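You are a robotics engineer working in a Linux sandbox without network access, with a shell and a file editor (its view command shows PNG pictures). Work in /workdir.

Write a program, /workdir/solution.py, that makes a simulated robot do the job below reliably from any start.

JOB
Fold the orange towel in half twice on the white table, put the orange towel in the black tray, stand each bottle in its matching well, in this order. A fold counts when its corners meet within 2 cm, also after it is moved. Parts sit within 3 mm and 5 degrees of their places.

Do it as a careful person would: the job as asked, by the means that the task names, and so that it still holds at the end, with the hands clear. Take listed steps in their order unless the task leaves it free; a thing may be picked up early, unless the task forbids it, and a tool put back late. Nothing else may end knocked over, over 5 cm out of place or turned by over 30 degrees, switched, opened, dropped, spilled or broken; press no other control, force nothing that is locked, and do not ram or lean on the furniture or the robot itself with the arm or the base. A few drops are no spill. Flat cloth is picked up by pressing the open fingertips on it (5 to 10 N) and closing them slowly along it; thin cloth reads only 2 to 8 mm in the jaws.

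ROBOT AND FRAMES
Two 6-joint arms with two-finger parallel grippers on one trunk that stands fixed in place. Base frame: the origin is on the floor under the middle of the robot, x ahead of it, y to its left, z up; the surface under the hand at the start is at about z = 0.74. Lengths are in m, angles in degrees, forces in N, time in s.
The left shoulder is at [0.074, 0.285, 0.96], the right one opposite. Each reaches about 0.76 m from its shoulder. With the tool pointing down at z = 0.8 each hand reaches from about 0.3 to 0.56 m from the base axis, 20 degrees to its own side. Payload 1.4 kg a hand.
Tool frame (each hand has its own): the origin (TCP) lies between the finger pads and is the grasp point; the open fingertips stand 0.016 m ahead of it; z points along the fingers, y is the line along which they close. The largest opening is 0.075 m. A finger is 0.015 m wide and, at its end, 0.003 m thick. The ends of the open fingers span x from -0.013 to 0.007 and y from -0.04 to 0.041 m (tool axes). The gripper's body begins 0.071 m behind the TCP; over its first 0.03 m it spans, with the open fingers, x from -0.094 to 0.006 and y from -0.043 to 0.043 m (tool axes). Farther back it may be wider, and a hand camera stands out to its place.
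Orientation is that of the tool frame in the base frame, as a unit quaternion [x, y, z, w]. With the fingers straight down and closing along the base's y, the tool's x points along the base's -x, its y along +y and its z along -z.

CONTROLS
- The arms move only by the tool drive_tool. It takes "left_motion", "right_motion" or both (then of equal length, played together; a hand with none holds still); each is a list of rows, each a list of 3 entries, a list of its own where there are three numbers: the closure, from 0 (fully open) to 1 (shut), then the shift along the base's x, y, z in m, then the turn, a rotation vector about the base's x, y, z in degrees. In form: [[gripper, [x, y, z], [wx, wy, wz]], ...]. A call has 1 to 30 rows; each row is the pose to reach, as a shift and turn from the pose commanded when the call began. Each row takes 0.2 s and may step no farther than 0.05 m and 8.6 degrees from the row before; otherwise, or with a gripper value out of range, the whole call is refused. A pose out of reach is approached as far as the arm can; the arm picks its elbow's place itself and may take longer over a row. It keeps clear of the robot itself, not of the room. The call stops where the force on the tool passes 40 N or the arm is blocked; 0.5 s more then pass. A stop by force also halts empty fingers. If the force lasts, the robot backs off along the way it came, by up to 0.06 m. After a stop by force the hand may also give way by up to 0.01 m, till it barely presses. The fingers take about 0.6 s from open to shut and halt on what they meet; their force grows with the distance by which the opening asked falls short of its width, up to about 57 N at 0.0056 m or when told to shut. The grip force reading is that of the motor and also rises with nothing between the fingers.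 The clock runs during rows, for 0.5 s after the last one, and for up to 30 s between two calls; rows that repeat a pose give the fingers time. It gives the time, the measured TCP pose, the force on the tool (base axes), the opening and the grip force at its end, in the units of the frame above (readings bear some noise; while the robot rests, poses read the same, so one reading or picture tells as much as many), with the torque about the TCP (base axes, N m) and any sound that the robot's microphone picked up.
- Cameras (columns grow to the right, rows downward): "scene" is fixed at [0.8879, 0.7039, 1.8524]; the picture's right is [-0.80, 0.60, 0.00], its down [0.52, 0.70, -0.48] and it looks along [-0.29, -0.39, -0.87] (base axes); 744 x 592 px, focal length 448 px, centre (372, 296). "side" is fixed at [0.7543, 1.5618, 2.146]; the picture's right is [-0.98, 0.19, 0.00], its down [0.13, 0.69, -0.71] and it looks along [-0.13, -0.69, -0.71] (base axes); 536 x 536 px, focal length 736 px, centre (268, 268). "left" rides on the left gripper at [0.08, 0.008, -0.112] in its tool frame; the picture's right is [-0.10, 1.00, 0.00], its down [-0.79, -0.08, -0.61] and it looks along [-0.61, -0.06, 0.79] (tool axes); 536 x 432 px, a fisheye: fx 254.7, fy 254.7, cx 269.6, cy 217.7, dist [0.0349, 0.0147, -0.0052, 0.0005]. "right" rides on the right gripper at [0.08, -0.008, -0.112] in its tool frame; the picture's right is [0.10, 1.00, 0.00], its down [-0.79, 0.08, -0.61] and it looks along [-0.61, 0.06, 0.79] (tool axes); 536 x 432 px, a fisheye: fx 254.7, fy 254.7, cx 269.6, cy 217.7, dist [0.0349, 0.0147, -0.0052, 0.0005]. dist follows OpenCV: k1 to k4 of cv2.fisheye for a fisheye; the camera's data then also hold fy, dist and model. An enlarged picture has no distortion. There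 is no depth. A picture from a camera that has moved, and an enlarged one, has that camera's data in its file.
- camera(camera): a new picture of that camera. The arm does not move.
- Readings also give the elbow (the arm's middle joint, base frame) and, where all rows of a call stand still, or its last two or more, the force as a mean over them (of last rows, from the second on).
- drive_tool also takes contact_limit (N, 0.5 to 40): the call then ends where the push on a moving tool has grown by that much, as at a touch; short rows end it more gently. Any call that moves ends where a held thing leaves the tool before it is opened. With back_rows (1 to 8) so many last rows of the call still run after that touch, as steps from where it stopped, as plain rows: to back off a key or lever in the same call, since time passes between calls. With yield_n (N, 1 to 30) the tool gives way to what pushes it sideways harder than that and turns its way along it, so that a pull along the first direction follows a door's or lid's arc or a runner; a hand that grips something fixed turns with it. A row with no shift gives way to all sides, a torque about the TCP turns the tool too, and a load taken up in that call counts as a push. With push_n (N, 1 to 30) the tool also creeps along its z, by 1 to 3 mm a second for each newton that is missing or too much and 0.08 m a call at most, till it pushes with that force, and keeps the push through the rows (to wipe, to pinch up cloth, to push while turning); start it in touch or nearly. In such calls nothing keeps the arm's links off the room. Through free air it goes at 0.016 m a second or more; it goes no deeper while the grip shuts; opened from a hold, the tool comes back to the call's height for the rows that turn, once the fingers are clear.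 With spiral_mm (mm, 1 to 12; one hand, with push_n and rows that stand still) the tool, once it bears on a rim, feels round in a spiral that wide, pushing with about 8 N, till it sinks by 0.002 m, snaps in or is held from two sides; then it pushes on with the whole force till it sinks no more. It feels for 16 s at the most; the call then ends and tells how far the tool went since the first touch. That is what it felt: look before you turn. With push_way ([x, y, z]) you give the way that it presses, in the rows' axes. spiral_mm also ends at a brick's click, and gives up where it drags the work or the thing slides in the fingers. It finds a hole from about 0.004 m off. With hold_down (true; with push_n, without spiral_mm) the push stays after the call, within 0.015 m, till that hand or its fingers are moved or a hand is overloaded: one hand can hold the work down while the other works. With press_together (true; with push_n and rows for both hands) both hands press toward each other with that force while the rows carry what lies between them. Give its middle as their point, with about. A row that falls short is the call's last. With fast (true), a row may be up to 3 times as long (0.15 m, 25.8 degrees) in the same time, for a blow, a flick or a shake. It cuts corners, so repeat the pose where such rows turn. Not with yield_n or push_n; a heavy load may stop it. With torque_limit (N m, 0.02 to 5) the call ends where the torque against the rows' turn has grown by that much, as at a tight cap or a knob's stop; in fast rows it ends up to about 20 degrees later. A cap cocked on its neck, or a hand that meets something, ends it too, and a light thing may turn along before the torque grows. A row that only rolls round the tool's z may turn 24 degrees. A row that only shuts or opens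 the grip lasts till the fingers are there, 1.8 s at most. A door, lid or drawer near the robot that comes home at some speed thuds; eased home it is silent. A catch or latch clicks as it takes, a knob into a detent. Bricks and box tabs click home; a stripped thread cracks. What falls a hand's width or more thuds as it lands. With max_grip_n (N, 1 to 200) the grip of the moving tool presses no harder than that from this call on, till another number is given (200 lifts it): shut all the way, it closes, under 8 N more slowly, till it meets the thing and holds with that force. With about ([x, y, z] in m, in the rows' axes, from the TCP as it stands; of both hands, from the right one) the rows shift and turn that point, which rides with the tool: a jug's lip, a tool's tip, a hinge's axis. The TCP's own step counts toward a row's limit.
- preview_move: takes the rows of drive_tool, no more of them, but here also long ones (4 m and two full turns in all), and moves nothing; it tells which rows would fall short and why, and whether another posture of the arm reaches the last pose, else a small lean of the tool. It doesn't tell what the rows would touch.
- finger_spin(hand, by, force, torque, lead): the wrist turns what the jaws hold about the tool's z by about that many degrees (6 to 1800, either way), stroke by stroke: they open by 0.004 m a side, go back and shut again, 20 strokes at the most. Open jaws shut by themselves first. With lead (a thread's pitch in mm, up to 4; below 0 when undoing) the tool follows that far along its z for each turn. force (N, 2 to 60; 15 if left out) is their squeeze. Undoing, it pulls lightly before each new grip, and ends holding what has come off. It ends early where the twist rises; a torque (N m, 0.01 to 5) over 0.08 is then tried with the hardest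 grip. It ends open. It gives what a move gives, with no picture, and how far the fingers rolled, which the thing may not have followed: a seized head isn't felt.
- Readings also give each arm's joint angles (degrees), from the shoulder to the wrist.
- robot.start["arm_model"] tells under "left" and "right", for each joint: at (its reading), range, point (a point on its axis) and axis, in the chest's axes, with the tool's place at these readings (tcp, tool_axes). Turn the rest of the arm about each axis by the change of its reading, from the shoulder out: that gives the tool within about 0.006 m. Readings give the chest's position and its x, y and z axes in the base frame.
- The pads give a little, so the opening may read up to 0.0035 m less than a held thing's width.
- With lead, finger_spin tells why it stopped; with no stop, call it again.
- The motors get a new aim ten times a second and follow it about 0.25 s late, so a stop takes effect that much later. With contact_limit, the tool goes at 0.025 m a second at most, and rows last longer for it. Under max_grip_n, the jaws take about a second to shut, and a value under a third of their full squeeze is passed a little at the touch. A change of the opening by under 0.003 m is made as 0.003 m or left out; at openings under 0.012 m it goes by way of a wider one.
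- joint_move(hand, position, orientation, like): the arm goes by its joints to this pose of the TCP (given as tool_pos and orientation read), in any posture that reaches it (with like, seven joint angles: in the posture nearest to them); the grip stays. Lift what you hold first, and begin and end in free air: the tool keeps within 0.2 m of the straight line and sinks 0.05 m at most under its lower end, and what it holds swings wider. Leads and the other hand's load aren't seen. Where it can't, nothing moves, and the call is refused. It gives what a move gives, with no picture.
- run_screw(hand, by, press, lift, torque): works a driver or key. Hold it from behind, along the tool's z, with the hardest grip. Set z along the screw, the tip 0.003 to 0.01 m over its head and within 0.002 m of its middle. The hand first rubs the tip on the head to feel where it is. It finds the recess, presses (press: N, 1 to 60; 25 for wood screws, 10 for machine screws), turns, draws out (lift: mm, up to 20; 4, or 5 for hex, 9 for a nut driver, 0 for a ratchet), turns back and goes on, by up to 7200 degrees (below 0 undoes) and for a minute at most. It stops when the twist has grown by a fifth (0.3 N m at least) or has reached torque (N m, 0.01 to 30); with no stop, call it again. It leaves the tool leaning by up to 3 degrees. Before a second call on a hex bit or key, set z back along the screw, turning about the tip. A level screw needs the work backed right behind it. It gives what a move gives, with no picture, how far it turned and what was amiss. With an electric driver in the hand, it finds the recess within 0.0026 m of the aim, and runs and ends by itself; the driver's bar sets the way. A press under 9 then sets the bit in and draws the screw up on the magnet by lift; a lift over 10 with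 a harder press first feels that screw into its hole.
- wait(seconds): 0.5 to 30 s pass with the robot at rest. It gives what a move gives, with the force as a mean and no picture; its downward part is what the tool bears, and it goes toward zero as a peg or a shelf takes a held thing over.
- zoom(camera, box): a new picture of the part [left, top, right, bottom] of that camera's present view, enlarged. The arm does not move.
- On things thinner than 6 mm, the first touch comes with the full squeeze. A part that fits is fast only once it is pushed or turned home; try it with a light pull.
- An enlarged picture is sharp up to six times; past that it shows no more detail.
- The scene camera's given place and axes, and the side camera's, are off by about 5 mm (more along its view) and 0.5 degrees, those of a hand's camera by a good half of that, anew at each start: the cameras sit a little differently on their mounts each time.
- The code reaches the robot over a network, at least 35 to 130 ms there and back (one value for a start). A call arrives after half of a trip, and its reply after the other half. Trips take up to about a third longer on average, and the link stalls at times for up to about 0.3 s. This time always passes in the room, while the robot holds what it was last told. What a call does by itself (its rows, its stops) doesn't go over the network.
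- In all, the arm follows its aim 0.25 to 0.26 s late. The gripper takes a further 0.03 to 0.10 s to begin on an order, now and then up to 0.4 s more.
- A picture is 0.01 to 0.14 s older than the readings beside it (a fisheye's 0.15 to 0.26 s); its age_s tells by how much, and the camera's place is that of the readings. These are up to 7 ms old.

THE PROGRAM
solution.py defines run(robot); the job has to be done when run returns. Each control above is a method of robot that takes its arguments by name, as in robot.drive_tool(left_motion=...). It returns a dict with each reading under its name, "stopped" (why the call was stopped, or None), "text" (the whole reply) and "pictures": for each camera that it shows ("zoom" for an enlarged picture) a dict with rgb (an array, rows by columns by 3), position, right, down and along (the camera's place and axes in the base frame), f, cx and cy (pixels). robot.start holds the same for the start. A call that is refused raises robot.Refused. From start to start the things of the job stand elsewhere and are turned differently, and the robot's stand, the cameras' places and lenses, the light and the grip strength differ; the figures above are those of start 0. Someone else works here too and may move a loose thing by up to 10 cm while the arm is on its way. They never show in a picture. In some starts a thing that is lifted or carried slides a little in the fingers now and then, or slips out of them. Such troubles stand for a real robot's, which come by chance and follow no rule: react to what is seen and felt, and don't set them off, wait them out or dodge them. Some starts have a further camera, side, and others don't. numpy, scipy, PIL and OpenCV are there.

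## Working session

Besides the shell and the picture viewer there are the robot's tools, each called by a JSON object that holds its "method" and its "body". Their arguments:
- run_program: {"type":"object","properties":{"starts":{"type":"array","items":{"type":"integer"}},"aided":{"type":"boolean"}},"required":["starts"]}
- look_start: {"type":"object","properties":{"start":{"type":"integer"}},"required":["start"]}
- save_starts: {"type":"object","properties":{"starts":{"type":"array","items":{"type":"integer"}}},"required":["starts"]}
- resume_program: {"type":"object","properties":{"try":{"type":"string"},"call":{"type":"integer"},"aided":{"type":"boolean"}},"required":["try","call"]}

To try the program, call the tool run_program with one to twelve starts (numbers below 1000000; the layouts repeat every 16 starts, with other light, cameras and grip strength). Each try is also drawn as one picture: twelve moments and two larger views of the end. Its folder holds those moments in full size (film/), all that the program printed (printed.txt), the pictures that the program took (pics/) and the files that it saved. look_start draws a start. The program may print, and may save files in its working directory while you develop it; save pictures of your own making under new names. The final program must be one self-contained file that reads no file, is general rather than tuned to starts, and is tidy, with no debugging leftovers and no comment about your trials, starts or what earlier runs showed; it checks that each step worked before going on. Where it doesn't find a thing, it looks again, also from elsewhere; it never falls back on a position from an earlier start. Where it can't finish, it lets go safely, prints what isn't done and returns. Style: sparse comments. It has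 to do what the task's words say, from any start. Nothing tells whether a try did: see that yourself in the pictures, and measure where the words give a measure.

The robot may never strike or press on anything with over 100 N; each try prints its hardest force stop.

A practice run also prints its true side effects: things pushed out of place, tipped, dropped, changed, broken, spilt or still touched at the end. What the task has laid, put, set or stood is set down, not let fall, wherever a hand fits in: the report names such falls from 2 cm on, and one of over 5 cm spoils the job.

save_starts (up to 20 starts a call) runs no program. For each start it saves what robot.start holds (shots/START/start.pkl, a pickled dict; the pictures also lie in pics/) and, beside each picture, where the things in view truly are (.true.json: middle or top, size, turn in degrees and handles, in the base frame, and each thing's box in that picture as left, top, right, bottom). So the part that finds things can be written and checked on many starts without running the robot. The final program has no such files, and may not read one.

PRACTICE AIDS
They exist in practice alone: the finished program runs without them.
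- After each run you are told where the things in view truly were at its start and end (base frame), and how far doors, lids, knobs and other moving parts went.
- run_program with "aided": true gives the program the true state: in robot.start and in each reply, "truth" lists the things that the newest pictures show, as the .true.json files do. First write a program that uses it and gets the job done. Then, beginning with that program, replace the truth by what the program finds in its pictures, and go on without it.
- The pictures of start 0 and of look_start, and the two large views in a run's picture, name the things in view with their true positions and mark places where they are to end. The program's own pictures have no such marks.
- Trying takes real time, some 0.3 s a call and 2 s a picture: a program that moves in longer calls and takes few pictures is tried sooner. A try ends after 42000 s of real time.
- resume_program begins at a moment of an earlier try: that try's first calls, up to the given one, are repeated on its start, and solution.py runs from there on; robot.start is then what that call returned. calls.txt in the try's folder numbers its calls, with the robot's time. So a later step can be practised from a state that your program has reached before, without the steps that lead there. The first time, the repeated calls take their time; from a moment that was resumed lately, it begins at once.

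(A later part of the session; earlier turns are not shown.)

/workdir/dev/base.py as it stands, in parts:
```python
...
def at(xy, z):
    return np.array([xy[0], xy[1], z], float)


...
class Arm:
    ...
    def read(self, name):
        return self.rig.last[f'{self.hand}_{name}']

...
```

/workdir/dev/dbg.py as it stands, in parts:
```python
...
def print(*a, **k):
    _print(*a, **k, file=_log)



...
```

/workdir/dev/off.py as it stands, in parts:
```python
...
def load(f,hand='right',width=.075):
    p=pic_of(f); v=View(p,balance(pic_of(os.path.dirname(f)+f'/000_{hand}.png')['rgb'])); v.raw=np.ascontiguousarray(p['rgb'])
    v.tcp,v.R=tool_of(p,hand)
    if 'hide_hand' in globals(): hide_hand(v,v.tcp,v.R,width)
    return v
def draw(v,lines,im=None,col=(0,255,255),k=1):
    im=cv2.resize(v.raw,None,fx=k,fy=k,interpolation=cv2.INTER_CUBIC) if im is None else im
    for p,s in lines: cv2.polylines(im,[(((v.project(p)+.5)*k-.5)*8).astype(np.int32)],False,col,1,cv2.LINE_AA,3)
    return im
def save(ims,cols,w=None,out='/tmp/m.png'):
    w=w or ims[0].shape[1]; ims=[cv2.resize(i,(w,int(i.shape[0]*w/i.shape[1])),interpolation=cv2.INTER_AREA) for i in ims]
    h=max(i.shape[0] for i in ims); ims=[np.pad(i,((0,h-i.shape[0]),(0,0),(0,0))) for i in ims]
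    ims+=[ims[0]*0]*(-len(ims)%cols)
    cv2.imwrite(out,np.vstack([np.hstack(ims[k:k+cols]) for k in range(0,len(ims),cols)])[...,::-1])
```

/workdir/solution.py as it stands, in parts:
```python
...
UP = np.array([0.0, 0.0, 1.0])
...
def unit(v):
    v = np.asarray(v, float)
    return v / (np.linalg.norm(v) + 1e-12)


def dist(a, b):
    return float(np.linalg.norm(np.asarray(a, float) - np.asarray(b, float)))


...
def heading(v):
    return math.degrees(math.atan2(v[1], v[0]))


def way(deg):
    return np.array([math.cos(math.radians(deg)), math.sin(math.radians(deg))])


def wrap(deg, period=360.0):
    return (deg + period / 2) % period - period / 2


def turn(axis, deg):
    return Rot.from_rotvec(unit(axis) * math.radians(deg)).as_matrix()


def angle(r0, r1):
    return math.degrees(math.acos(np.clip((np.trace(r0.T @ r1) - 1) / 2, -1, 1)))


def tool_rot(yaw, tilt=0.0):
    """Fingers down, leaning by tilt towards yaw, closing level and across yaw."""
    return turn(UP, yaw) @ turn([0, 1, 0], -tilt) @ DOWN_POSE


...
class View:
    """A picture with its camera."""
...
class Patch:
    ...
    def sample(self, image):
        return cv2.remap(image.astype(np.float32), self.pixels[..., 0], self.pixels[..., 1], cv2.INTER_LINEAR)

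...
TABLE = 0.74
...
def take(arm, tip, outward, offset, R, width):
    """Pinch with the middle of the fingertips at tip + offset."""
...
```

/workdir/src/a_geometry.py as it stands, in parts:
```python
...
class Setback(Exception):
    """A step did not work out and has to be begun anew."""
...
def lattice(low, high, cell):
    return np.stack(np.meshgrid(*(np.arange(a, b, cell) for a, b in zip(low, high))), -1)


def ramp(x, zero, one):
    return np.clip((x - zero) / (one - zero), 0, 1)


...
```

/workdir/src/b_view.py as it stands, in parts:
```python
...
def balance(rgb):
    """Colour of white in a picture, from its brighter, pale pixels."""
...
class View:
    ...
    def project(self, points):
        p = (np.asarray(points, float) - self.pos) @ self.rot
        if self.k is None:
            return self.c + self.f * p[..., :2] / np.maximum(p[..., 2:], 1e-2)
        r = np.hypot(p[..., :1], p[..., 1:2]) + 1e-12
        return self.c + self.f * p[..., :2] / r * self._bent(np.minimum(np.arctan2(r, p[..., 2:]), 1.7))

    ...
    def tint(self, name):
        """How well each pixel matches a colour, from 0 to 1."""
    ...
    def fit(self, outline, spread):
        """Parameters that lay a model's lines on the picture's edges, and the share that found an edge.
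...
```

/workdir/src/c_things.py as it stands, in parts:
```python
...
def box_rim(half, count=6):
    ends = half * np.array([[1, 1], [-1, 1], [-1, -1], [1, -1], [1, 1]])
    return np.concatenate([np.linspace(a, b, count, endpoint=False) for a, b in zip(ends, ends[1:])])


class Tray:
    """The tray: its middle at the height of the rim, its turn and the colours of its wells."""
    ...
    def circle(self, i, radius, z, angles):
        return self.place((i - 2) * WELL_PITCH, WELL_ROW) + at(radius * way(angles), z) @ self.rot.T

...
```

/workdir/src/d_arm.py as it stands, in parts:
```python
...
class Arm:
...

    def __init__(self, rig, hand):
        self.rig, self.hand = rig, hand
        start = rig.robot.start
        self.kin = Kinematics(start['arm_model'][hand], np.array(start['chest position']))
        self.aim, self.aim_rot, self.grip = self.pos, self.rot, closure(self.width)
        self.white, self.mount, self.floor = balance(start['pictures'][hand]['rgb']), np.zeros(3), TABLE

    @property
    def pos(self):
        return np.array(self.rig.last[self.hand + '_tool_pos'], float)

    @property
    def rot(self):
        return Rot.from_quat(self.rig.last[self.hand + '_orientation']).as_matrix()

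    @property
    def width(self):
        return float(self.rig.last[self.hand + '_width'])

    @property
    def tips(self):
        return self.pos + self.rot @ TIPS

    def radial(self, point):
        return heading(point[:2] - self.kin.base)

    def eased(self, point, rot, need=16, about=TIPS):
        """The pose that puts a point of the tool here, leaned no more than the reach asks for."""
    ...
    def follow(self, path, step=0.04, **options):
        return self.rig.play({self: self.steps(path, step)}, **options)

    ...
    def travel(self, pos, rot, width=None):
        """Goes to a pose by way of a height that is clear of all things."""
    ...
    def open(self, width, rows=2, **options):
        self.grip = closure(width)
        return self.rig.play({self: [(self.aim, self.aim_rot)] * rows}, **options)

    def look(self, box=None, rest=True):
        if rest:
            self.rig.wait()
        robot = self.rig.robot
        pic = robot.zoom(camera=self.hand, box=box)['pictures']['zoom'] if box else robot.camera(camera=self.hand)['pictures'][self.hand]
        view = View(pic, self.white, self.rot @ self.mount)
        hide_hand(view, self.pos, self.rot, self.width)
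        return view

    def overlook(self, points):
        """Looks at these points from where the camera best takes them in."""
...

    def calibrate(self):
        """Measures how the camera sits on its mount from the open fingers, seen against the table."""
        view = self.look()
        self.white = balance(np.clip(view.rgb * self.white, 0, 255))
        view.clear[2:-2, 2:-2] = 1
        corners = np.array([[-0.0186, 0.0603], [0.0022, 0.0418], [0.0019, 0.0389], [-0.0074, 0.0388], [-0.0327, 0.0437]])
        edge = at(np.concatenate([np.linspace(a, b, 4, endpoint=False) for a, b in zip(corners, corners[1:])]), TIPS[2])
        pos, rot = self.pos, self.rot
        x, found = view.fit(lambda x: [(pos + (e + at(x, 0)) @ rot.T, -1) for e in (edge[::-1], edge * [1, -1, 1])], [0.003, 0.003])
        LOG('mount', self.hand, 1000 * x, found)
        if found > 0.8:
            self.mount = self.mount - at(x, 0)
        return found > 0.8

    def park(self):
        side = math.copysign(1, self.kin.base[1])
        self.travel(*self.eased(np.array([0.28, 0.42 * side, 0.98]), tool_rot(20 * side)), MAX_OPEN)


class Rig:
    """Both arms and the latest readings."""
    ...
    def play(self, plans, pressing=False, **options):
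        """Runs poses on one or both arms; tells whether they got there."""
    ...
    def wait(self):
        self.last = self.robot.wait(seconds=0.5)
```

View /tmp/m.png

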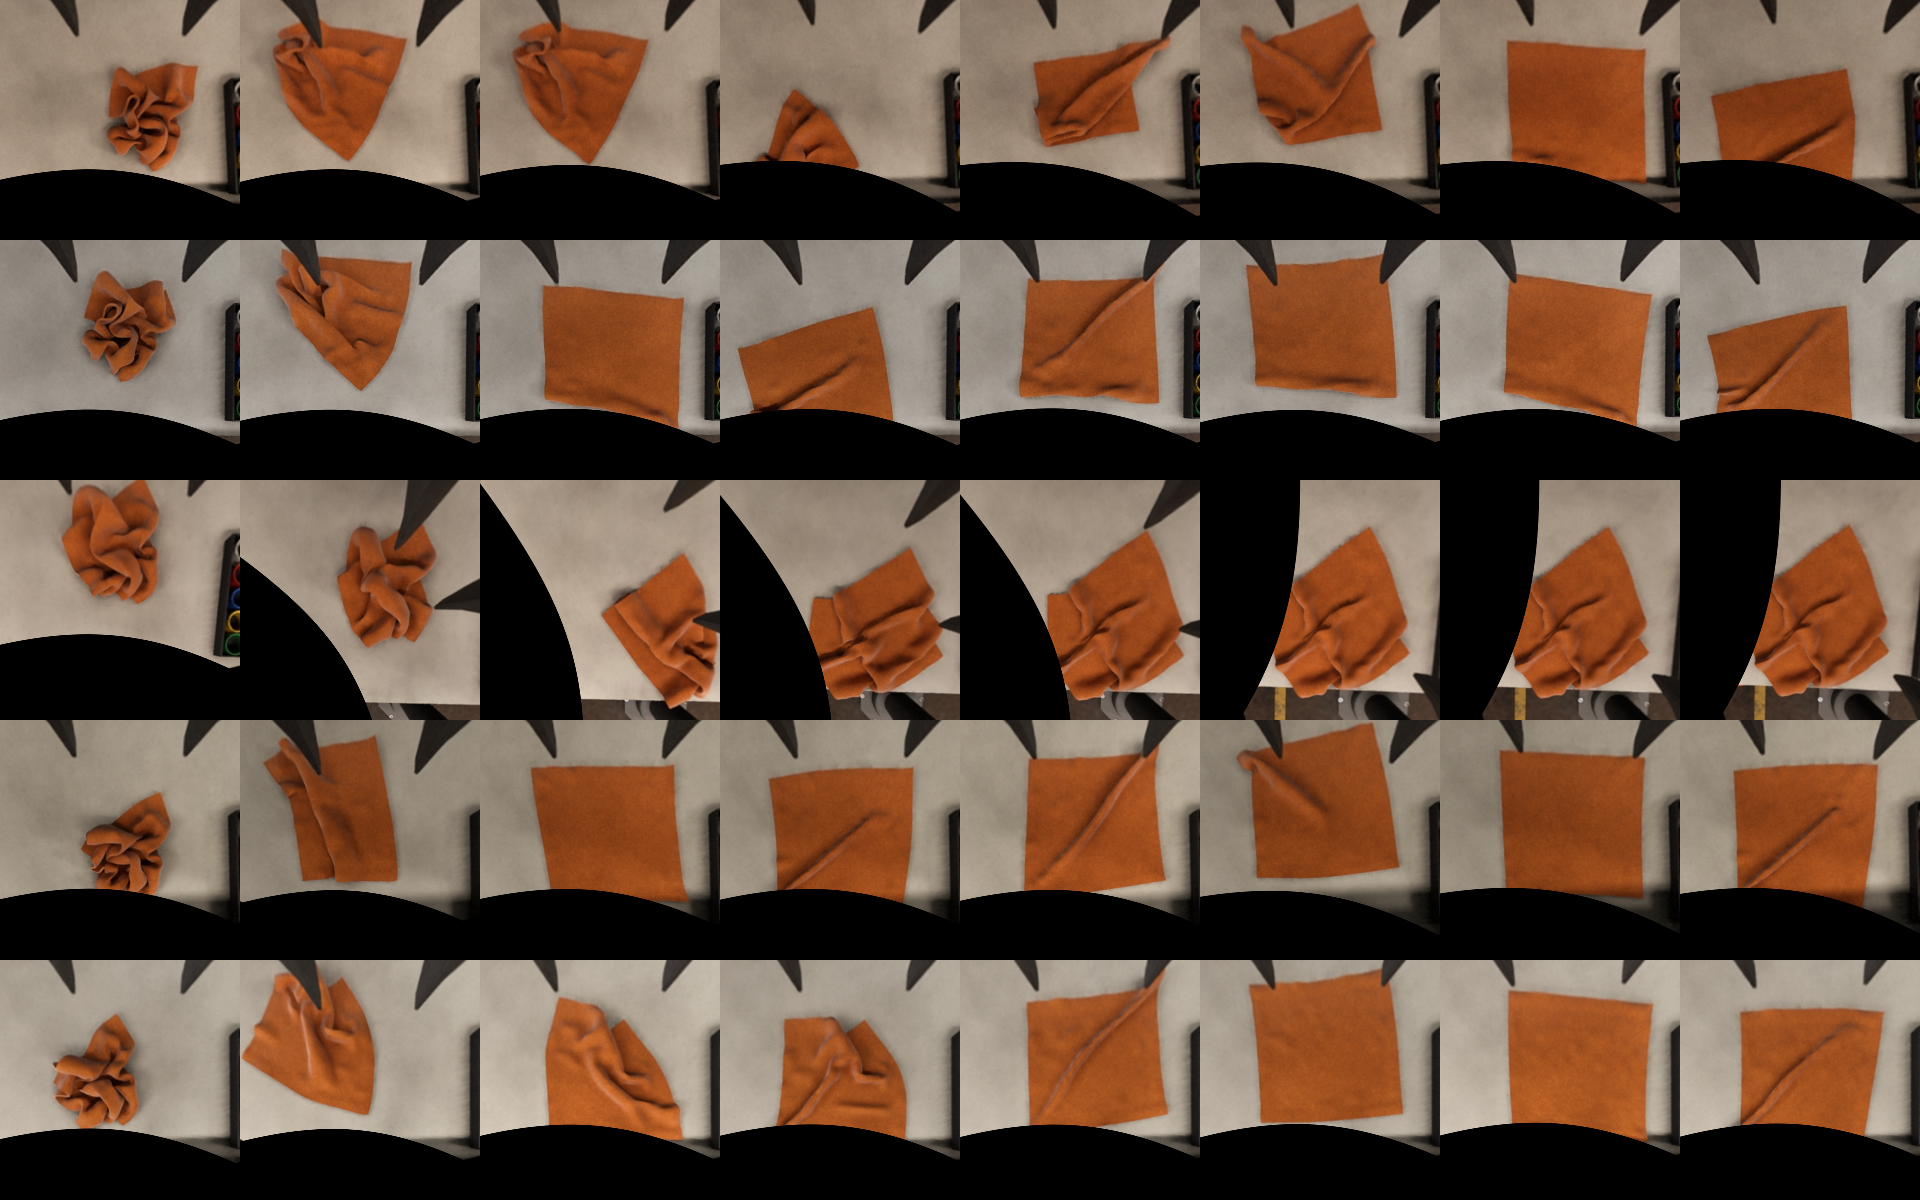

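```bash
cd /workdir && cat runs/008_start0/log.txt | cut -c1-220 | head -50; cat dev/e3.py
```

```text
  towel [[0.398, 0.278, 0.743], [0.293, 0.218, 0.743], [0.557, 0.095, 0.746], [0.434, 0.325, 0.747]] 0.35 0.813
press t=10.6 pos=[0.4318 0.295  0.7611] err=[ 1.2152 -0.195  21.1   ] rot=[-0.  -0.3  0.1] F=[-1.6  0.3 11.5] w=0.07 gf=0.1 stop=None
   torque [-0.4022 -0.0852 -0.0194]
pinch t=14.4 pos=[0.4312 0.2922 0.759 ] err=[ 0.6152 -2.995  19.    ] rot=[-1.4  0.2  0.2] F=[-2.   0.4 10.2] w=0.0085 gf=36.9 stop=None
lifted t=15.7 pos=[0.4283 0.2924 0.8176] err=[-2.2848 -2.795  -2.4   ] rot=[-0.7  0.6  0.4] F=[-3.8  0.1 -0.7] w=0.0085 gf=37.1 stop=None
  towel [[0.602, 0.466, 0.743], [0.322, 0.332, 0.743], [0.63, 0.174, 0.747], [0.636, 0.5, 0.76]] 0.63 0.798
press t=29.5 pos=[0.3502 0.3372 0.7531] err=[-1.1438 -1.0405 13.1   ] rot=[-0.1  1.  -0.2] F=[-6.1  0.  36.7] w=0.0695 gf=0.1 stop=None
   torque [ 0.2654 -0.3939  0.054 ]
pinch t=31.1 pos=[0.345  0.3353 0.7591] err=[0. 0. 0.] rot=[0. 0. 0.] F=[-1.9  0.9  6.4] w=0.0532 gf=0.1 stop=stopped in row 1 (left hand): the held thing left the tool; the commanded pose is now the measured one
lifted t=32.5 pos=[0.3568 0.3382 0.8104] err=[ 5.4562 -0.0405 -9.6   ] rot=[ 0.1 -2.  -0.1] F=[-1.4 -0.4 -1.8] w=0.0 gf=39.1 stop=None
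  towel [[0.601, 0.469, 0.743], [0.317, 0.333, 0.744], [0.63, 0.174, 0.747], [0.637, 0.5, 0.76]] 0.63 0.798
press t=42.7 pos=[0.5762 0.4318 0.7635] err=[ -8.2239 -12.1954  23.5   ] rot=[ 1.5 -2.2 -5.7] F=[-3.1 -0.3  4. ] w=0.07 gf=0.0 stop=None
   torque [0.058  0.0267 0.0206]
pinch t=46.1 pos=[0.5856 0.4331 0.767 ] err=[  1.1761 -10.8954  27.    ] rot=[ 1.8 -4.5 -5.8] F=[6.1 1.2 3.9] w=0.0132 gf=57.1 stop=None
lifted t=47.5 pos=[0.5704 0.4288 0.8217] err=[-14.0239 -15.1954   1.7   ] rot=[ 0.9 -1.1 -5.8] F=[ 1.6  0.2 -1.3] w=0.012 gf=52.2 stop=None
  towel [[0.312, 0.505, 0.743], [0.291, 0.252, 0.743], [0.495, 0.413, 0.745], [0.222, 0.534, 0.743]] 0.37 0.81
press t=62.9 pos=[0.4524 0.4011 0.7594] err=[-12.659  -13.7811  19.4   ] rot=[-1.8 -1.6 -5.1] F=[-1.1 -0.7  6. ] w=0.0695 gf=0.0 stop=None
   torque [-0.1202 -0.0533 -0.0249]
pinch t=66.6 pos=[0.4539 0.4034 0.7595] err=[-11.159  -11.4811  19.5   ] rot=[-1.4 -1.8 -5.6] F=[-1.6 -0.7  4.6] w=0.0045 gf=57.2 stop=None
lifted t=68.0 pos=[0.4499 0.4022 0.823 ] err=[-15.159  -12.6811   3.    ] rot=[-1.6 -1.  -5.7] F=[-1.  -0.5 -2.8] w=0.0045 gf=57.1 stop=None
  towel [[0.449, 0.375, 0.743], [0.383, 0.143, 0.743], [0.623, 0.065, 0.748], [0.567, 0.406, 0.743]] 0.48 0.78
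press t=82.9 pos=[0.5379 0.3652 0.7602] err=[-12.9381 -15.5256  20.2   ] rot=[ 0.3 -2.4 -5.7] F=[-6.8 -1.5  4.8] w=0.07 gf=0.0 stop=None
   torque [-0.1161  0.0146 -0.0011]
pinch t=87.0 pos=[0.5384 0.3665 0.7594] err=[-12.4381 -14.2256  19.4   ] rot=[ 0.3 -2.8 -5.7] F=[0.1 0.3 5.1] w=0.0043 gf=56.6 stop=None
lifted t=88.4 pos=[0.5349 0.3657 0.8205] err=[-15.9381 -15.0256   0.5   ] rot=[ 0.1 -2.  -5.7] F=[ 0.4 -0.6 -2.4] w=0.0043 gf=56.8 stop=None
  towel [[0.455, 0.412, 0.743], [0.383, 0.143, 0.743], [0.711, 0.194, 0.748], [0.644, 0.482, 0.765]] 0.71 0.777
press t=101.0 pos=[0.387  0.1542 0.7569] err=[-14.1347 -12.6984  16.9   ] rot=[ 0.2 -2.3 -5.3] F=[-0.6  1.2  8.9] w=0.07 gf=0.1 stop=None
   torque [-0.3447 -0.0361  0.0211]
pinch t=113.2 pos=[0.378  0.1613 0.7554] err=[-23.1347  -5.5984  15.4   ] rot=[ 1.4 -0.3 -5.6] F=[-1.2  2.8  7.9] w=0.003 gf=56.8 stop=None
lifted t=114.5 pos=[0.3844 0.1571 0.8233] err=[-16.7347  -9.7984   3.3   ] rot=[ 0.9 -2.1 -5.5] F=[ 2.1 -0.6 -3.2] w=0.003 gf=57.1 stop=None
  towel [[0.343, 0.403, 0.743], [0.241, 0.082, 0.743], [0.583, 0.071, 0.749], [0.622, 0.424, 0.743]] 0.93 0.762
press t=127.0 pos=[0.3446 0.3639 0.7591] err=[-13.4845 -13.1682  19.1   ] rot=[-2.2  0.6 -5.2] F=[-2.4 -0.7 13.6] w=0.07 gf=0.4 stop=None
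   torque [ 0.3424 -0.0503 -0.0286]
pinch t=134.6 pos=[0.3399 0.3642 0.7591] err=[-18.1845 -12.8682  19.1   ] rot=[-1.6  1.8 -4.8] F=[-0.5 -0.7 11.6] w=0.0073 gf=21.9 stop=None
lifted t=136.0 pos=[0.342  0.3651 0.8233] err=[-16.0845 -11.9682   3.3   ] rot=[-1.5  0.9 -5.2] F=[-0.1 -0.5 -1.5] w=0.007 gf=21.0 stop=None
  towel [[0.204, 0.503, 0.743], [0.186, 0.182, 0.744], [0.539, 0.175, 0.748], [0.481, 0.525, 0.743]] 0.85 0.78

def run(robot):
    rig = Rig(robot); L = rig.left
    rig.right.go([0.2, -0.45, 1.0], tool_rot(-30, 0))
    o = origin(robot)
    S = 0.36
    mid = np.array([max(o[0] + 0.03, 0.26) + S / 2, o[1] + 0.08 + S / 2])
    goal = mid + S / 2 * np.array([[-1, 1], [-1, -1], [1, -1], [1, 1]])
    for i in [3, 1, 0, 2, 3, 1, 0]:
        T = overview(rig, mid); C = np.array(T['own_corners'])[:, :2]; c = np.array(T['centre'])[:2]
        d = unit(c - C[i])
        p = C[i] + d * 0.03
        q = goal[i] + unit(mid - goal[i]) * 0.01
        yaw, tilt = best_rot(L, [p], heading(d))
        R = tool_rot(yaw, tilt)
        yaw2 = yaw + wrap(heading(mid - q) - heading(d))
        R2 = reachable_rot(L, at(q, 0.77), yaw2, range(0, 46, 3), 5)
        L.go(at(p, 0.9), R)
        if pinch(L, p, R, 0.07):
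            L.follow([(at(q, 0.81), R2, None), (at(q, 0.77), None, None)], step=0.03)
        L.go(grip=0.3)
        L.go(L.aim + UP * 0.1)
    overview(rig, mid)
```

```bash
cd /workdir && python3 - <<'E'
import pickle
s=pickle.load(open('shots/0/start.pkl','rb'))
m=s['arm_model']['left']; print(m['range'], m['at'])
E
cat > /tmp/t.py <<'E'
exec(open('/workdir/dev/off.py').read())
ims=[]
for run in ('008_start0','008_start1','008_start5','008_start7'):
  for n,f in enumerate(sorted(glob.glob(f'/workdir/runs/{run}/pics/*_left.png'))[1:5]):
    v=load(f,'left'); v.clear[2:-2,2:-2]=1
    corners = np.array([[-0.0186, 0.0603], [0.0022, 0.0418], [0.0019, 0.0389], [-0.0074, 0.0388], [-0.0327, 0.0437]])
    edge = at(np.concatenate([np.linspace(a, b, 4, endpoint=False) for a, b in zip(corners, corners[1:])]), TIPS[2])
    for sg in (1,-1):
        ol=lambda x: [(v.tcp + (e + at(x, 0)) @ v.R.T, sg) for e in (edge[::-1], edge * [1, -1, 1])]
        x,found=v.fit(ol,[.003,.003]); print(run,sg,(1000*x).round(1),round(found,2),end='   ')
        if sg==1 and n==0: ims.append(draw(v,ol(x),k=2)[100:500,250:850])
    print()
save(ims,2)
E
python3 /tmp/t.py
```

```text
[[-148.0, 173.0], [-88.0, 118.0], [0.0, 0.0], [2.0, 175.0], [-88.0, 88.0], [2.0, 178.0], [-118.0, 118.0]] [47.33, 23.35, 0.0, 80.97, 75.17, 90.38, 47.15]
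008_start0 1 [-0.9 -1.1] 0.93   008_start0 -1 [-2.4  7.2] 0.1   
008_start0 1 [-1.6 -1.3] 0.9   008_start0 -1 [-0.7  7.7] 0.33   
008_start0 1 [-1.3 -1.2] 0.97   008_start0 -1 [-5.4  6. ] 0.13   
008_start0 1 [-3.6 -2.7] 0.67   008_start0 -1 [-5.   7.5] 0.1   
008_start1 1 [ 3.9 -1.1] 0.93   008_start1 -1 [2.6 0.2] 0.07   
008_start1 1 [4.1 0.8] 0.6   008_start1 -1 [-0.3  6.3] 0.13   
008_start1 1 [ 3.9 -1.1] 0.97   008_start1 -1 [2.5 7.2] 0.1   
008_start1 1 [ 3.9 -1.1] 0.97   008_start1 -1 [-3.1  9.1] 0.1   
008_start5 1 [ 1.  -0.7] 1.0   008_start5 -1 [-0.4  6.5] 0.1   
008_start5 1 [ 1.4 -0.5] 1.0   008_start5 -1 [-3.5  4.7] 0.07   
008_start5 1 [ 1.  -0.6] 0.97   008_start5 -1 [0.8 7.5] 0.1   
008_start5 1 [ 1.1 -0.6] 1.0   008_start5 -1 [ 0.9 -5.6] 0.07   
008_start7 1 [-0.6  0.1] 0.93   008_start7 -1 [-0.9  7.8] 0.13   
008_start7 1 [-0.6  0.1] 0.93   008_start7 -1 [4.7 4.8] 0.1   
008_start7 1 [-1. -0.] 0.93   008_start7 -1 [-2.6  7.7] 0.1   
008_start7 1 [-1. -0.] 0.93   008_start7 -1 [-1.4  7.6] 0.13   
```

```bash
cd /workdir && python3 - <<'E'
s=open('src/d_arm.py').read()
old=s[s.index("    def calibrate(self):"):s.index("    def park(self):")]
new='''    def calibrate(self, view):
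        """Measures how the camera sits on its mount from the outline of the open fingers."""
        corners = np.array([[-0.0186, 0.0228], [0.0022, 0.0043], [0.0019, 0.0014], [-0.0074, 0.0013], [-0.0327, 0.0062]])
        edge = np.concatenate([np.linspace(a, b, 4, endpoint=False) for a, b in zip(corners, corners[1:])])
        edge, pos, rot = at(edge + [0, self.width / 2], TIPS[2]), self.pos, self.rot
        x, found = view.fit(lambda x: [(pos + (e + at(x, 0)) @ rot.T, 1) for e in (edge[::-1], edge * [1, -1, 1])], [0.003, 0.003])
        if found > self.calibrated:
            self.mount, self.calibrated = self.mount - at(x, 0), found
            view.pos = view.pos - rot @ at(x, 0)
            LOG('mount', self.hand, 1000 * self.mount, found)

'''
s=s.replace(old,new)
s=s.replace('''        view = View(pic, self.white, self.rot @ self.mount)
        hide_hand''','''        view = View(pic, self.white, self.rot @ self.mount)
        if not box and self.width > 0.055 and self.calibrated < 0.95:
            self.calibrate(view)
        hide_hand''')
s=s.replace('''        self.white, self.mount, self.floor = balance(start['pictures'][hand]['rgb']), np.zeros(3), TABLE
''','''        self.white, self.floor = balance(start['pictures'][hand]['rgb']), TABLE
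        self.mount, self.calibrated = np.zeros(3), 0.85
''')
s=s.replace('''    def radial(self, point):''','''    @property
    def lowest(self):
        return self.tips[2] - abs(self.rot[2, 1]) * self.width / 2

    def radial(self, point):''')
open('src/d_arm.py','w').write(s)
E
cat > src/e_cloth.py <<'E'
Corner = namedtuple('Corner', 'tip out clean opening')


class Shape:
    """The outline of the towel as it lies, running anticlockwise, and its corners."""
    STEP = 0.002

    def __init__(self, rim, hidden, area):
        self.rim, self.hidden, self.area = rim, hidden, area
        self.middle = (rim.min(0) + rim.max(0)) / 2
        self.corners = self._corners()

    @classmethod
    def find(cls, view, middle, half=0.42, z=TABLE + 0.005):
        cell = half / 220
        grid = at(lattice(middle[:2] - half, middle[:2] + half, cell), z)
        seen = (view.sample(view.clear, grid) > 0.5).astype(np.uint8)
        seen[[0, -1]], seen[:, [0, -1]] = 0, 0
        cloth = cv2.GaussianBlur(view.sample(view.tint('orange'), grid), (0, 0), 1.0) * seen > 0.5
        rims = cv2.findContours(cloth.astype(np.uint8), cv2.RETR_EXTERNAL, cv2.CHAIN_APPROX_NONE)[0]
        rim = max(rims, key=cv2.contourArea, default=None)
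        if rim is None or cv2.contourArea(rim) < 400:
            return None
        cols, rows = rim[::-1, 0].T
        points, hidden = grid[rows, cols, :2], cv2.erode(seen, np.ones((5, 5), np.uint8))[rows, cols] == 0
        points = (np.roll(points, 1, 0) + points + np.roll(points, -1, 0)) / 3
        run = np.concatenate([[0], np.cumsum(np.linalg.norm(np.diff(points, axis=0), axis=1))])
        even = np.stack([np.interp(np.arange(0, run[-1], cls.STEP), run, c) for c in (*points.T, hidden)], -1)
        return cls(even[:, :2], even[:, 2] > 0, cv2.contourArea(rim) * cell ** 2)

    def _corners(self):
        n = len(self.rim)
        back, ahead = (unit(np.roll(self.rim, k, 0) - self.rim) for k in (10, -10))
        bend = np.degrees(np.arctan2(back[:, 1] * ahead[:, 0] - back[:, 0] * ahead[:, 1], (back * ahead).sum(1))) % 360
        corners = []
        for i in np.flatnonzero((bend < 150) & (bend <= np.min([np.roll(bend, k) for k in range(-10, 11)], 0))):
            if self.hidden[np.arange(i - 6, i + 7) % n].any():
                continue
            arms, rough = [], 0.0
            for side in (-1, 1):
                index = (i + side * np.arange(3, 26)) % n
                points = self.rim[index[~self.hidden[index]]]
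                arms.append(unit(points[len(points) // 2:].mean(0) - points[:len(points) // 2].mean(0)))
                rough = max(rough, np.abs((points - points.mean(0)) @ [-arms[-1][1], arms[-1][0]]).max())
            opening = (heading(arms[0]) - heading(arms[1])) % 360
            clean = ramp(abs(opening - 88), 32, 10) * ramp(rough, 0.005, 0.0018)
            corners.append(Corner(self.rim[i], -way(heading(arms[1]) + opening / 2), float(clean), opening))
        return corners

    def extreme(self, out):
        """The part of the outline that lies farthest in one direction, as a corner."""
        reach = np.where(self.hidden, -9, self.rim @ out)
        return Corner(self.rim[reach > reach.max() - 0.003].mean(0), out, 0.0, 180.0)

    def strays(self, a, b):
        """How far the outline departs from the straight line, on its way from one point to another."""
        i, j = (np.linalg.norm(self.rim - p, axis=1).argmin() for p in (a, b))
        index = np.arange(i, i + (j - i) % len(self.rim) + 1) % len(self.rim)
        return np.abs((self.rim[index] - a) @ way(heading(b - a) + 90))[~self.hidden[index]].max(initial=0)


def tip_near(view, guess, out, z, radius=0.035):
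    """The outermost bit of towel around a point, or None where the towel does not end there."""
    grid = lattice(guess - radius, guess + radius, 0.001)
    away = np.linalg.norm(grid - guess, axis=-1)
    cloth = (view.sample(view.tint('orange'), at(grid, z)) > 0.5) & (away < radius)
    cloth = cv2.morphologyEx(cloth.astype(np.uint8), cv2.MORPH_OPEN, np.ones((3, 3), np.uint8)) > 0
    if cloth.sum() < 30:
        return None
    reach = grid[cloth] @ out
    tip = grid[cloth][reach > reach.max() - 0.0012].mean(0)
    return tip if dist(tip, guess) < radius - 0.004 else None


def level_rot(arm, point, yaw, slack=(0, 15, -15, 30, -30, 45, -45), flips=(0, 180)):
    """A turn of the hand that reaches the table here with both fingertips, closing about across yaw."""
    best = (-1e9, None)
    for off, flip, tilt in itertools.product(slack, flips, range(-20, 43, 4)):
        rot = tool_rot(yaw + off + flip, tilt)
        margin = min(arm.kin.margin(at(point, z) - rot @ TIPS, rot) for z in (TABLE - 0.012, TABLE + 0.05))
        score = min(margin, 25) - 0.1 * abs(tilt) - 0.1 * abs(off) - 0.01 * abs(wrap(yaw + off + flip - arm.radial(point)))
        best = max(best, (score, rot, margin), key=lambda b: b[0])
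    return best[1] if best[2] > 14 else None


def pinch(arm, corner, offset, rot, width, within=0.004, depth=0.004):
    """Presses the open fingertips down at an offset from a corner of the towel and shuts them along the table."""
    drop = abs(rot[2, 1]) * width / 2
    pose = lambda xy, z: (at(xy, z + drop) - rot @ TIPS, rot)
    arm.travel(*arm.eased(at(corner.tip + offset, TABLE + 0.1), rot), width)
    arm.follow([pose(corner.tip + offset, TABLE + 0.05)], 0.03)
    tip = tip_near(arm.look(), corner.tip, corner.out, TABLE + depth, 0.045)
    if tip is None:
        raise Setback('the towel is not where it was')
    LOG('hover', arm.hand, 1000 * (tip - corner.tip))
    aim, deep = tip + offset + (arm.aim - arm.pos)[:2], TABLE - 0.014
    for attempt in range(4):
        arm.follow([pose(aim, deep + 0.04)], 0.02)
        arm.follow([pose(aim, deep)], 0.008, pressing=True)
        view = arm.look()
        arm.floor = arm.lowest
        seen = tip_near(view, tip, corner.out, arm.floor + depth, 0.03)
        tip = tip if seen is None else seen
        miss = tip + offset - arm.tips[:2]
        LOG('touch', arm.hand, 'floor', arm.floor, 'miss', 1000 * miss, seen is None, rig_force(arm))
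        if attempt == 3 or np.linalg.norm(miss) < within and arm.floor - deep > 0.005:
            break
        aim, deep = aim + miss, min(arm.floor - 0.011, TABLE - 0.006)
        arm.shift(UP * (arm.floor + 0.025 - deep))
    arm.grip = 1.0
    for _ in range(3):
        if arm.rig.play({arm: [(pose(aim, deep - 0.8 * drop)[0], rot)] * 2}, pressing=True, max_grip_n=40):
            break
    arm.follow([pose(aim, arm.floor + 0.025 - drop)], 0.02)
    LOG('held', arm.hand, arm.width)
    if arm.width < 0.001:
        raise Setback('the fingers did not catch the towel')
    return tip


def let_go(arm, width=0.04, back=np.zeros(2)):
    arm.open(width, max_grip_n=200)
    arm.shift(at(back, 0.03))
    arm.travel(*arm.eased(at(arm.tips, TABLE + 0.12), arm.aim_rot))


E
cat > src/f_towel.py <<'E'
class TowelJob:
    """Spreads the towel beside the tray, folds it twice and lays it in the tray."""

    def __init__(self, rig, tray):
        self.rig, self.tray = rig, tray
        self.low = np.array([max(tray.middle[0] - TRAY_HALF[0] + 0.015, 0.24), tray.middle[1] + TRAY_HALF[1] + 0.05])
        self.middle = self.low + SIDE / 2

    def survey(self, half=0.2):
        """Looks at the towel from above, from elsewhere too if it is not all in sight."""
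        best, points = None, self.middle + box_rim(np.array([half, half]), 3)
        for shift in ([0, 0], [0.15, 0], [0, 0.2], [0, -0.25], [0.2, 0.2]):
            shape = Shape.find(self.rig.left.overlook(at(points, TABLE)), points.mean(0))
            if shape and shape.area > 0.012:
                best = max(best or shape, shape, key=lambda s: s.area)
                self.middle = best.middle
                if shape.hidden.mean() < 0.12 or shift[1]:
                    break
                points = (shape.rim + 0.08 * unit(shape.rim - shape.middle) * shape.hidden[:, None])[::20]
            else:
                points = self.low + SIDE / 2 + shift + box_rim(np.array([0.2, 0.2]), 3)
        if best is None:
            raise Setback('the towel is not to be seen')
        LOG('shape', best)
        return best

    def near_edge(self, shape):
        """Two neighbouring corners, right and left, that both hands can take."""
        for right, left in itertools.permutations([c for c in shape.corners if c.clean > 0.3], 2):
            across = heading(left.tip - right.tip)
            if (abs(dist(left.tip, right.tip) - SIDE) < 0.03 and abs(wrap(across - 90)) < 30
                    and abs(wrap(heading(right.out) - across - 135)) < 22 and abs(wrap(heading(left.out) - across - 45)) < 22
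                    and shape.strays(left.tip, right.tip) < 0.03
                    and all(level_rot(arm, c.tip, heading(-c.out), (0, 15, -15), (0,)) is not None
                            for arm, c in ((self.rig.right, right), (self.rig.left, left)))):
                return right, left
        return None

    def within_reach(self, point):
        base = self.rig.left.kin.base
        return base + unit(point - base) * np.clip(dist(point, base), 0.24, 0.6)

    def next_pull(self, shape, done):
        """The corner to drag next and where to; dragging unfurls whatever trails behind."""
        goals = {'left': (self.low + [0.3, 0.52], 60), 'near right': (self.low, 225),
                 'near left': (self.low + [0, SIDE + 0.03], 135), 'far right': (self.low + [SIDE + 0.04, 0], 315)}
        best = (-1e9, None)
        for name, (goal, out) in goals.items():
            goal = self.within_reach(goal)
            for corner in shape.corners + [shape.extreme(way(out))]:
                pull = goal - corner.tip
                lead = (corner.tip @ way(out)) - (shape.rim @ way(out)).max()
                if np.linalg.norm(pull) < 0.04 or level_rot(self.rig.left, corner.tip, heading(corner.out)) is None:
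                    continue
                score = (corner.clean + 0.5 * ramp(corner.opening, 150, 100) + 0.8 * corner.out @ unit(pull) + 8 * lead
                         + 0.4 * corner.out @ way(out) + 3 * min(np.linalg.norm(pull), 0.15))
                score += {'left': 0.0 if done else 3.0, 'near right': 0.6, 'near left': 0.2, 'far right': -0.2}[name]
                score -= sum(weight * (name == old) for weight, old in zip((1.2, 0.6, 0.3), done[::-1]))
                best = max(best, (score, name, corner, goal), key=lambda b: b[0])
        if best[1] is None:
            raise Setback('the towel is out of reach')
        LOG('pull', best)
        return best[1:]

    def drag(self, corner, goal):
        arm = self.rig.left
        rot = level_rot(arm, corner.tip, heading(corner.out))
        inset = 0.014 if corner.clean > 0.5 else 0.022
        tip = pinch(arm, corner, -corner.out * inset, rot, 0.06, 0.007, 0.004 if corner.clean > 0.5 else 0.01)
        yaw = heading(-rot[:, 0])
        spin = np.clip(wrap(heading(goal - tip) - heading(corner.out)), -45, 45)
        spin = np.clip(wrap(yaw + spin - arm.radial(goal)), -90, 90) + arm.radial(goal) - yaw
        start, end = arm.tips[:2], goal - way(heading(corner.out) + spin) * inset
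        path = [arm.eased(at(start + (end - start) * t, arm.floor + 0.03), turn(UP, wrap(spin) * t) @ rot) for t in (0.25, 0.5, 0.75, 1)]
        arm.follow(path + [arm.eased(at(end, arm.floor + 0.01), path[-1][1])], 0.03)
        let_go(arm)

    def spread(self):
        done = []
        for _ in range(14):
            shape = self.survey(0.2 if done else 0.15)
            edge = self.near_edge(shape)
            if edge:
                return edge
            name, corner, goal = self.next_pull(shape, done)
            try:
                self.drag(corner, goal)
                done.append(name)
            except Setback as setback:
                LOG('setback', setback)
                let_go(self.rig.left)
                done += [name] * bool(done)
        raise Setback('the towel would not lie flat')


E
cat > src/h_run.py <<'E'
def find_tray(arm, known=None):
    """Looks for the tray where it was last seen, else over the table ahead of the arm."""
    middle = known.middle[:2] if known else np.array([0.4, -0.1])
    for shift in ([0, 0], [0, 0.08], [0.1, 0], [-0.08, 0], [0, -0.12], [0.1, 0.1]):
        tray = Tray.find(arm.overlook(at(middle + shift + box_rim(TRAY_HALF + 0.04, 3), TABLE)), known and known.colours)
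        if tray:
            LOG('tray', tray.middle, heading(tray.rot[:, 0]), tray.colours)
            return tray
    raise Setback('the tray is not to be seen')


def run(robot):
    rig = Rig(robot)
    rig.left.park()
    tray = find_tray(rig.right)
    rig.right.park()
    job = TowelJob(rig, tray)
    job.spread()
E
cat > dev/dbg2.py <<'E'


import os, pickle, traceback
np.set_printoptions(precision=4, suppress=True, linewidth=200)
_log = open('log.txt', 'a', buffering=1)
_state = {'t': 0, 'calls': 0, 'marks': []}


def rig_force(arm):
    return arm.rig.last[arm.hand + '_contact_force']


def _fmt(a):
    if isinstance(a, (float, np.floating)):
        return f'{a:.4f}'
    if isinstance(a, np.ndarray) and a.size and np.abs(a).max() > 1.5:
        return str(a.round(1))
    if isinstance(a, (list, tuple)):
        return '(' + ' '.join(_fmt(b) for b in a) + ')'
    return str(a)


def LOG(tag, *a):
    if tag == 'call':
        arm, astray = a
        known = ('time', 'left_', 'right_', 'chest', 'left joints', 'right joints', 'stops so far')
        ex = ' | '.join(l for l in arm.rig.last['text'].split('\n') if not l.startswith(known))
        if not (ex or astray):
            return
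        a = (arm.hand, 'astray' if astray else '', 1000 * (arm.pos - arm.aim), round(angle(arm.rot, arm.aim_rot), 1), ex[:160])
    if tag in ('shape', 'pull'):
        _state['marks'].append((_state['pic'], tag, (a[0].rim, a[0].hidden, [tuple(c) for c in a[0].corners]) if tag == 'shape' else (a[0][1], tuple(a[0][2]), a[0][3])))
        pickle.dump(_state['marks'], open('marks.pkl', 'wb'))
        a = (a[0].area / SIDE ** 2, a[0].hidden.mean(), _state.get('towel')) if tag == 'shape' else (a[0][0], a[0][1], a[0][2].tip, a[0][2].clean, a[0][3])
    if tag == 'truth':
        a = (*a, _state.get('towel'))
    print(f"[{_state['calls']} {_state['t']:.0f}s]", tag, *map(_fmt, a), file=_log)


class Proxy:
    def __init__(self, robot):
        self._r, self.Refused = robot, robot.Refused
        self.start = robot.start
        if 'arm_model' not in self.start:
            self.start.update(robot.wait(seconds=0.5))
            self.start.update(pickle.load(open(f'/workdir/dev/starts/{start_no()}.pkl', 'rb')))
        else:
            os.makedirs('/workdir/dev/starts', exist_ok=True)
            pickle.dump({k: self.start[k] for k in ('arm_model', 'pictures')}, open(f'/workdir/dev/starts/{start_no()}.pkl', 'wb'))

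    def __getattr__(self, name):
        def call(**k):
            r = getattr(self._r, name)(**k)
            _state['calls'] += 1
            _state['t'] = r.get('time', _state['t'])
            if name in ('camera', 'zoom'):
                _state['pic'] = _state['calls']
                _state['all'] = r.get('truth', [])
                for t in r.get('truth', []):
                    if t['name'] == 'orange towel' and 'own_corners' in t:
                        _state['corners'] = np.array(t['own_corners'])
                        _state['towel'] = (1000 * _state['corners'][:, :2]).round().astype(int).tolist(), t['lies_open']
            return r
        return call


def start_no():
    return int(os.getcwd().split('start')[-1].split('_')[0])


_run = run


def run(robot):
    try:
        globals().get('stage', _run)(Proxy(robot))
        LOG('end')
    except Exception:
        LOG('crash', traceback.format_exc())
E
cat > dev/mk.sh <<'E'
#!/bin/bash
# mk.sh [stage] : dev build (with dev/s_STAGE.py as entry) ; mk.sh final : the program without logging
cd /workdir
if [ "$1" = final ]; then
  cat src/[a-h]_*.py | grep -v '^ *LOG(' > solution.py
else
  cat src/[a-h]_*.py dev/dbg2.py > solution.py
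  [ -n "$1" ] && cat dev/s_$1.py >> solution.py
fi
python3 -m py_compile solution.py && rm -rf __pycache__ && wc -l solution.py
E
chmod +x dev/mk.sh; dev/mk.sh
cat > /tmp/t.py <<'E'
exec(open('/workdir/dev/off.py').read())
LOG=lambda *a: None
ims=[]
for run in ('008_start0','008_start12','008_start7'):
  for n,f in enumerate(sorted(glob.glob(f'/workdir/runs/{run}/pics/*_left.png'))[1:7]):
    v=load(f,'left'); t=time.time(); sh=Shape.find(v,v.pos[:2]+[.15,0]); 
    im=draw(v,[(at(sh.rim,.745),0)])
    for c in sh.corners:
        draw(v,[(at(np.array([c.tip,c.tip+c.out*.04]),.745),0)],im,(0,255,0) if c.clean>.3 else (255,0,255))
    ims.append(im); print(round(time.time()-t,2),round(sh.area/SIDE**2,2),round(sh.hidden.mean(),2),[(round(c.clean,1),round(c.opening)) for c in sh.corners])
save(ims,6,320)
E
python3 /tmp/t.py
```

```text
899 solution.py
0.04 0.32 0.0 [(1.0, 86), (0.0, 79), (0.0, 93), (0.1, 70), (0.0, 91), (0.0, 151), (0.1, 109), (0.0, 155), (0.0, 140)]
0.03 0.54 0.18 [(1.0, 84), (0.0, 142), (0.0, 103), (1.0, 90)]
0.03 0.57 0.13 [(1.0, 85), (0.0, 115), (0.0, 98)]
0.03 0.2 0.36 [(1.0, 85)]
0.02 0.42 0.05 [(1.0, 88), (0.0, 161), (0.9, 100), (1.0, 86)]
0.03 0.65 0.05 [(0.0, 135), (1.0, 84), (0.0, 30), (0.0, 149), (0.1, 118), (1.0, 85)]
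0.04 0.43 0.06 [(0.0, 155), (1.0, 79), (0.0, 121), (0.0, 126), (0.0, 197), (0.0, 137)]
0.04 0.41 0.15 [(0.3, 86), (0.0, 138), (0.8, 102), (0.0, 223), (0.0, 106)]
0.02 0.48 0.15 [(1.0, 83), (1.0, 95), (0.0, 74), (0.0, 154), (0.0, 133)]
0.03 0.64 0.2 [(0.0, 105), (0.0, 128), (1.0, 83), (0.5, 97), (0.0, 126), (0.0, 167), (0.0, 195)]
0.03 0.73 0.23 [(0.0, 99), (1.0, 93), (0.7, 105), (0.0, 163), (0.0, 200)]
0.03 0.73 0.16 [(0.2, 95), (0.0, 138), (1.0, 85), (0.0, 142), (0.7, 103), (0.0, 184), (0.0, 204)]
0.03 0.3 0.05 [(0.0, 152), (0.0, 128), (1.0, 84), (0.0, 120), (0.0, 125), (0.0, 181), (0.1, 108), (0.0, 225), (0.0, 133)]
0.03 0.56 0.21 [(1.0, 88), (0.0, 169), (1.0, 88), (1.0, 87)]
0.02 0.63 0.3 [(1.0, 92), (0.0, 155), (0.0, 100), (0.0, 145)]
0.03 0.59 0.29 [(1.0, 91), (0.0, 128), (1.0, 91)]
0.03 0.81 0.24 [(1.0, 89)]
0.03 0.93 0.23 [(1.0, 92), (1.0, 91)]
```

View /tmp/m.png

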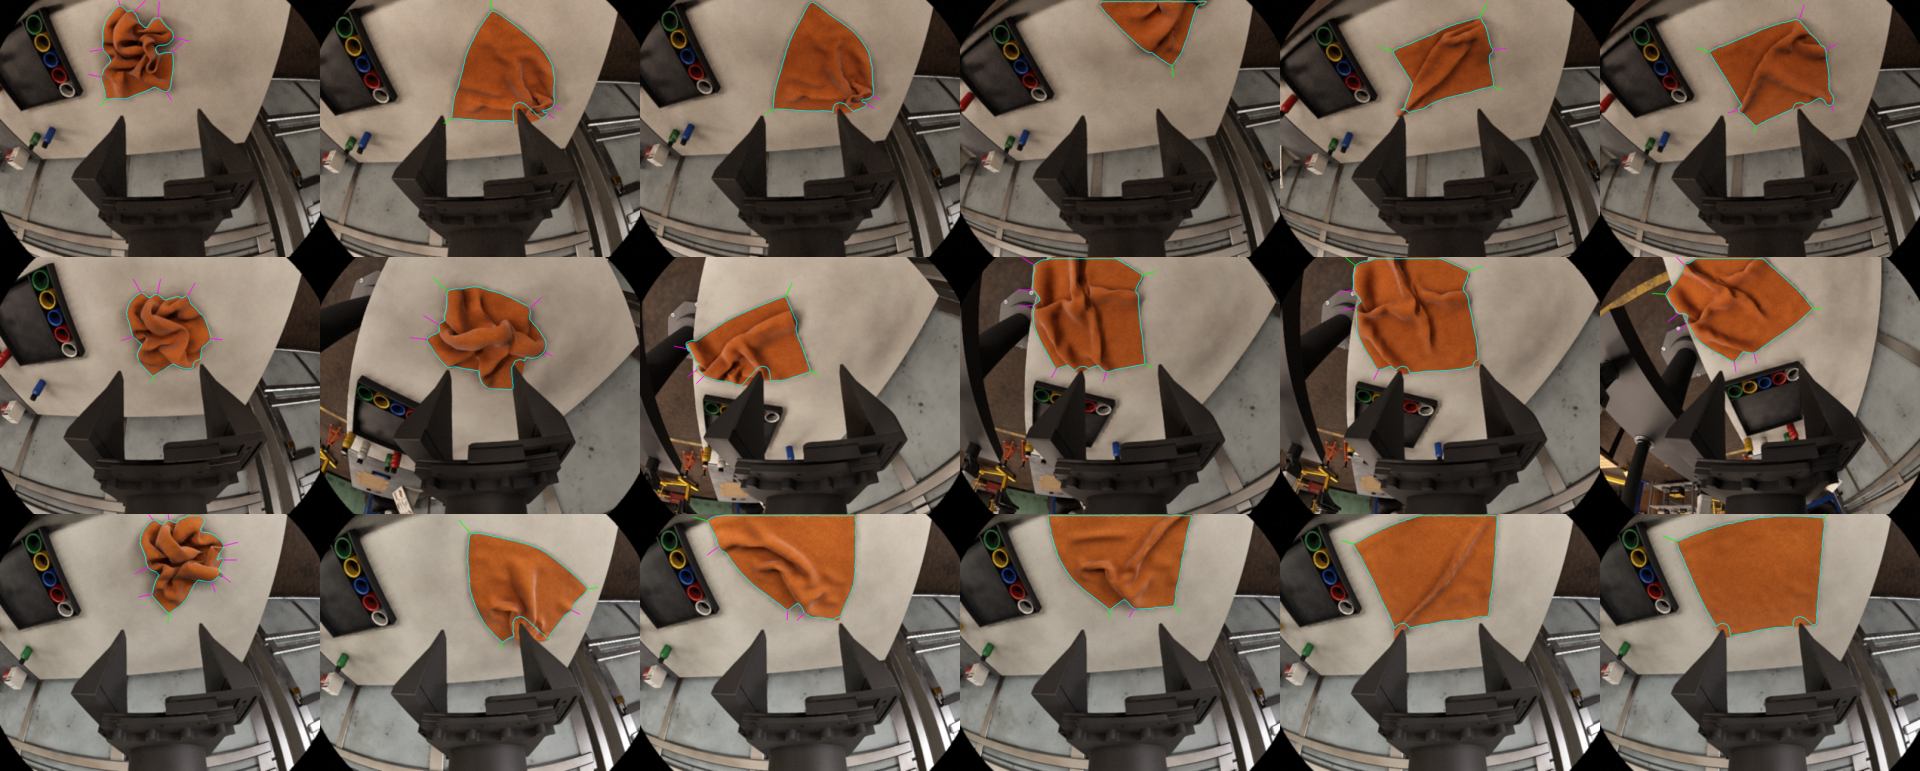

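```bash
cd /workdir && python3 - <<'E'
s=open('src/e_cloth.py').read()
s=s.replace("""        return corners

    def extreme""","""        return [corner for corner in corners if corner.opening < 160]

    def extreme""")
open('src/e_cloth.py','w').write(s)
E
cat > dev/pulls.py <<'E'
# pulls.py BATCH [starts] : top-down tiles of every survey, with the pull chosen
exec(open('/workdir/dev/off.py').read())
N=int(os.environ.get('N',200)); COLS=int(os.environ.get('COLS',9))
ds=sorted(glob.glob(f'/workdir/runs/{sys.argv[1]}_*'),key=lambda d:int(d.split('start')[-1]))
if len(sys.argv)>2: ds=[d for d in ds if d.split('start')[-1] in sys.argv[2:]]
ims=[]
for d in ds:
    if not os.path.exists(d+'/marks.pkl'): continue
    row=[]; c=np.array([.46,.36]); H=.37
    px=lambda p:(((c+H-np.asarray(p))[...,::-1])/(2*H)*N).round().astype(np.int32)
    for pic,tag,m in pickle.load(open(d+'/marks.pkl','rb')):
        if tag=='shape':
            f=sorted(glob.glob(d+'/pics/*_left.png'),key=lambda f:abs(int(os.path.basename(f)[:3])-pic))[0]
            v=load(f,'left'); t=np.linspace(H,-H,N)
            u=v.project(np.stack([c[0]+t[:,None]+0*t,c[1]+t[None]+0*t[:,None],np.full((N,N),.745)],-1)).astype(np.float32)
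            im=cv2.remap(v.raw,u[...,0],u[...,1],cv2.INTER_LINEAR); row.append(im)
            for tip,out,clean,op in m[2]: cv2.circle(im,px(tip),3,(0,255,0) if clean>.3 else (255,0,255),-1)
            cv2.putText(im,d.split('start')[-1]+':'+str(pic),(2,12),0,.45,(0,0,255),1)
        else: cv2.arrowedLine(row[-1],px(m[1][0]),px(m[2]),(0,0,255),1)
    ims+=row+[row[0]*0]*(-len(row)%COLS if os.environ.get('ROWS') else 0)
save(ims,COLS)
E
dev/mk.sh
```

```text
899 solution.py
```

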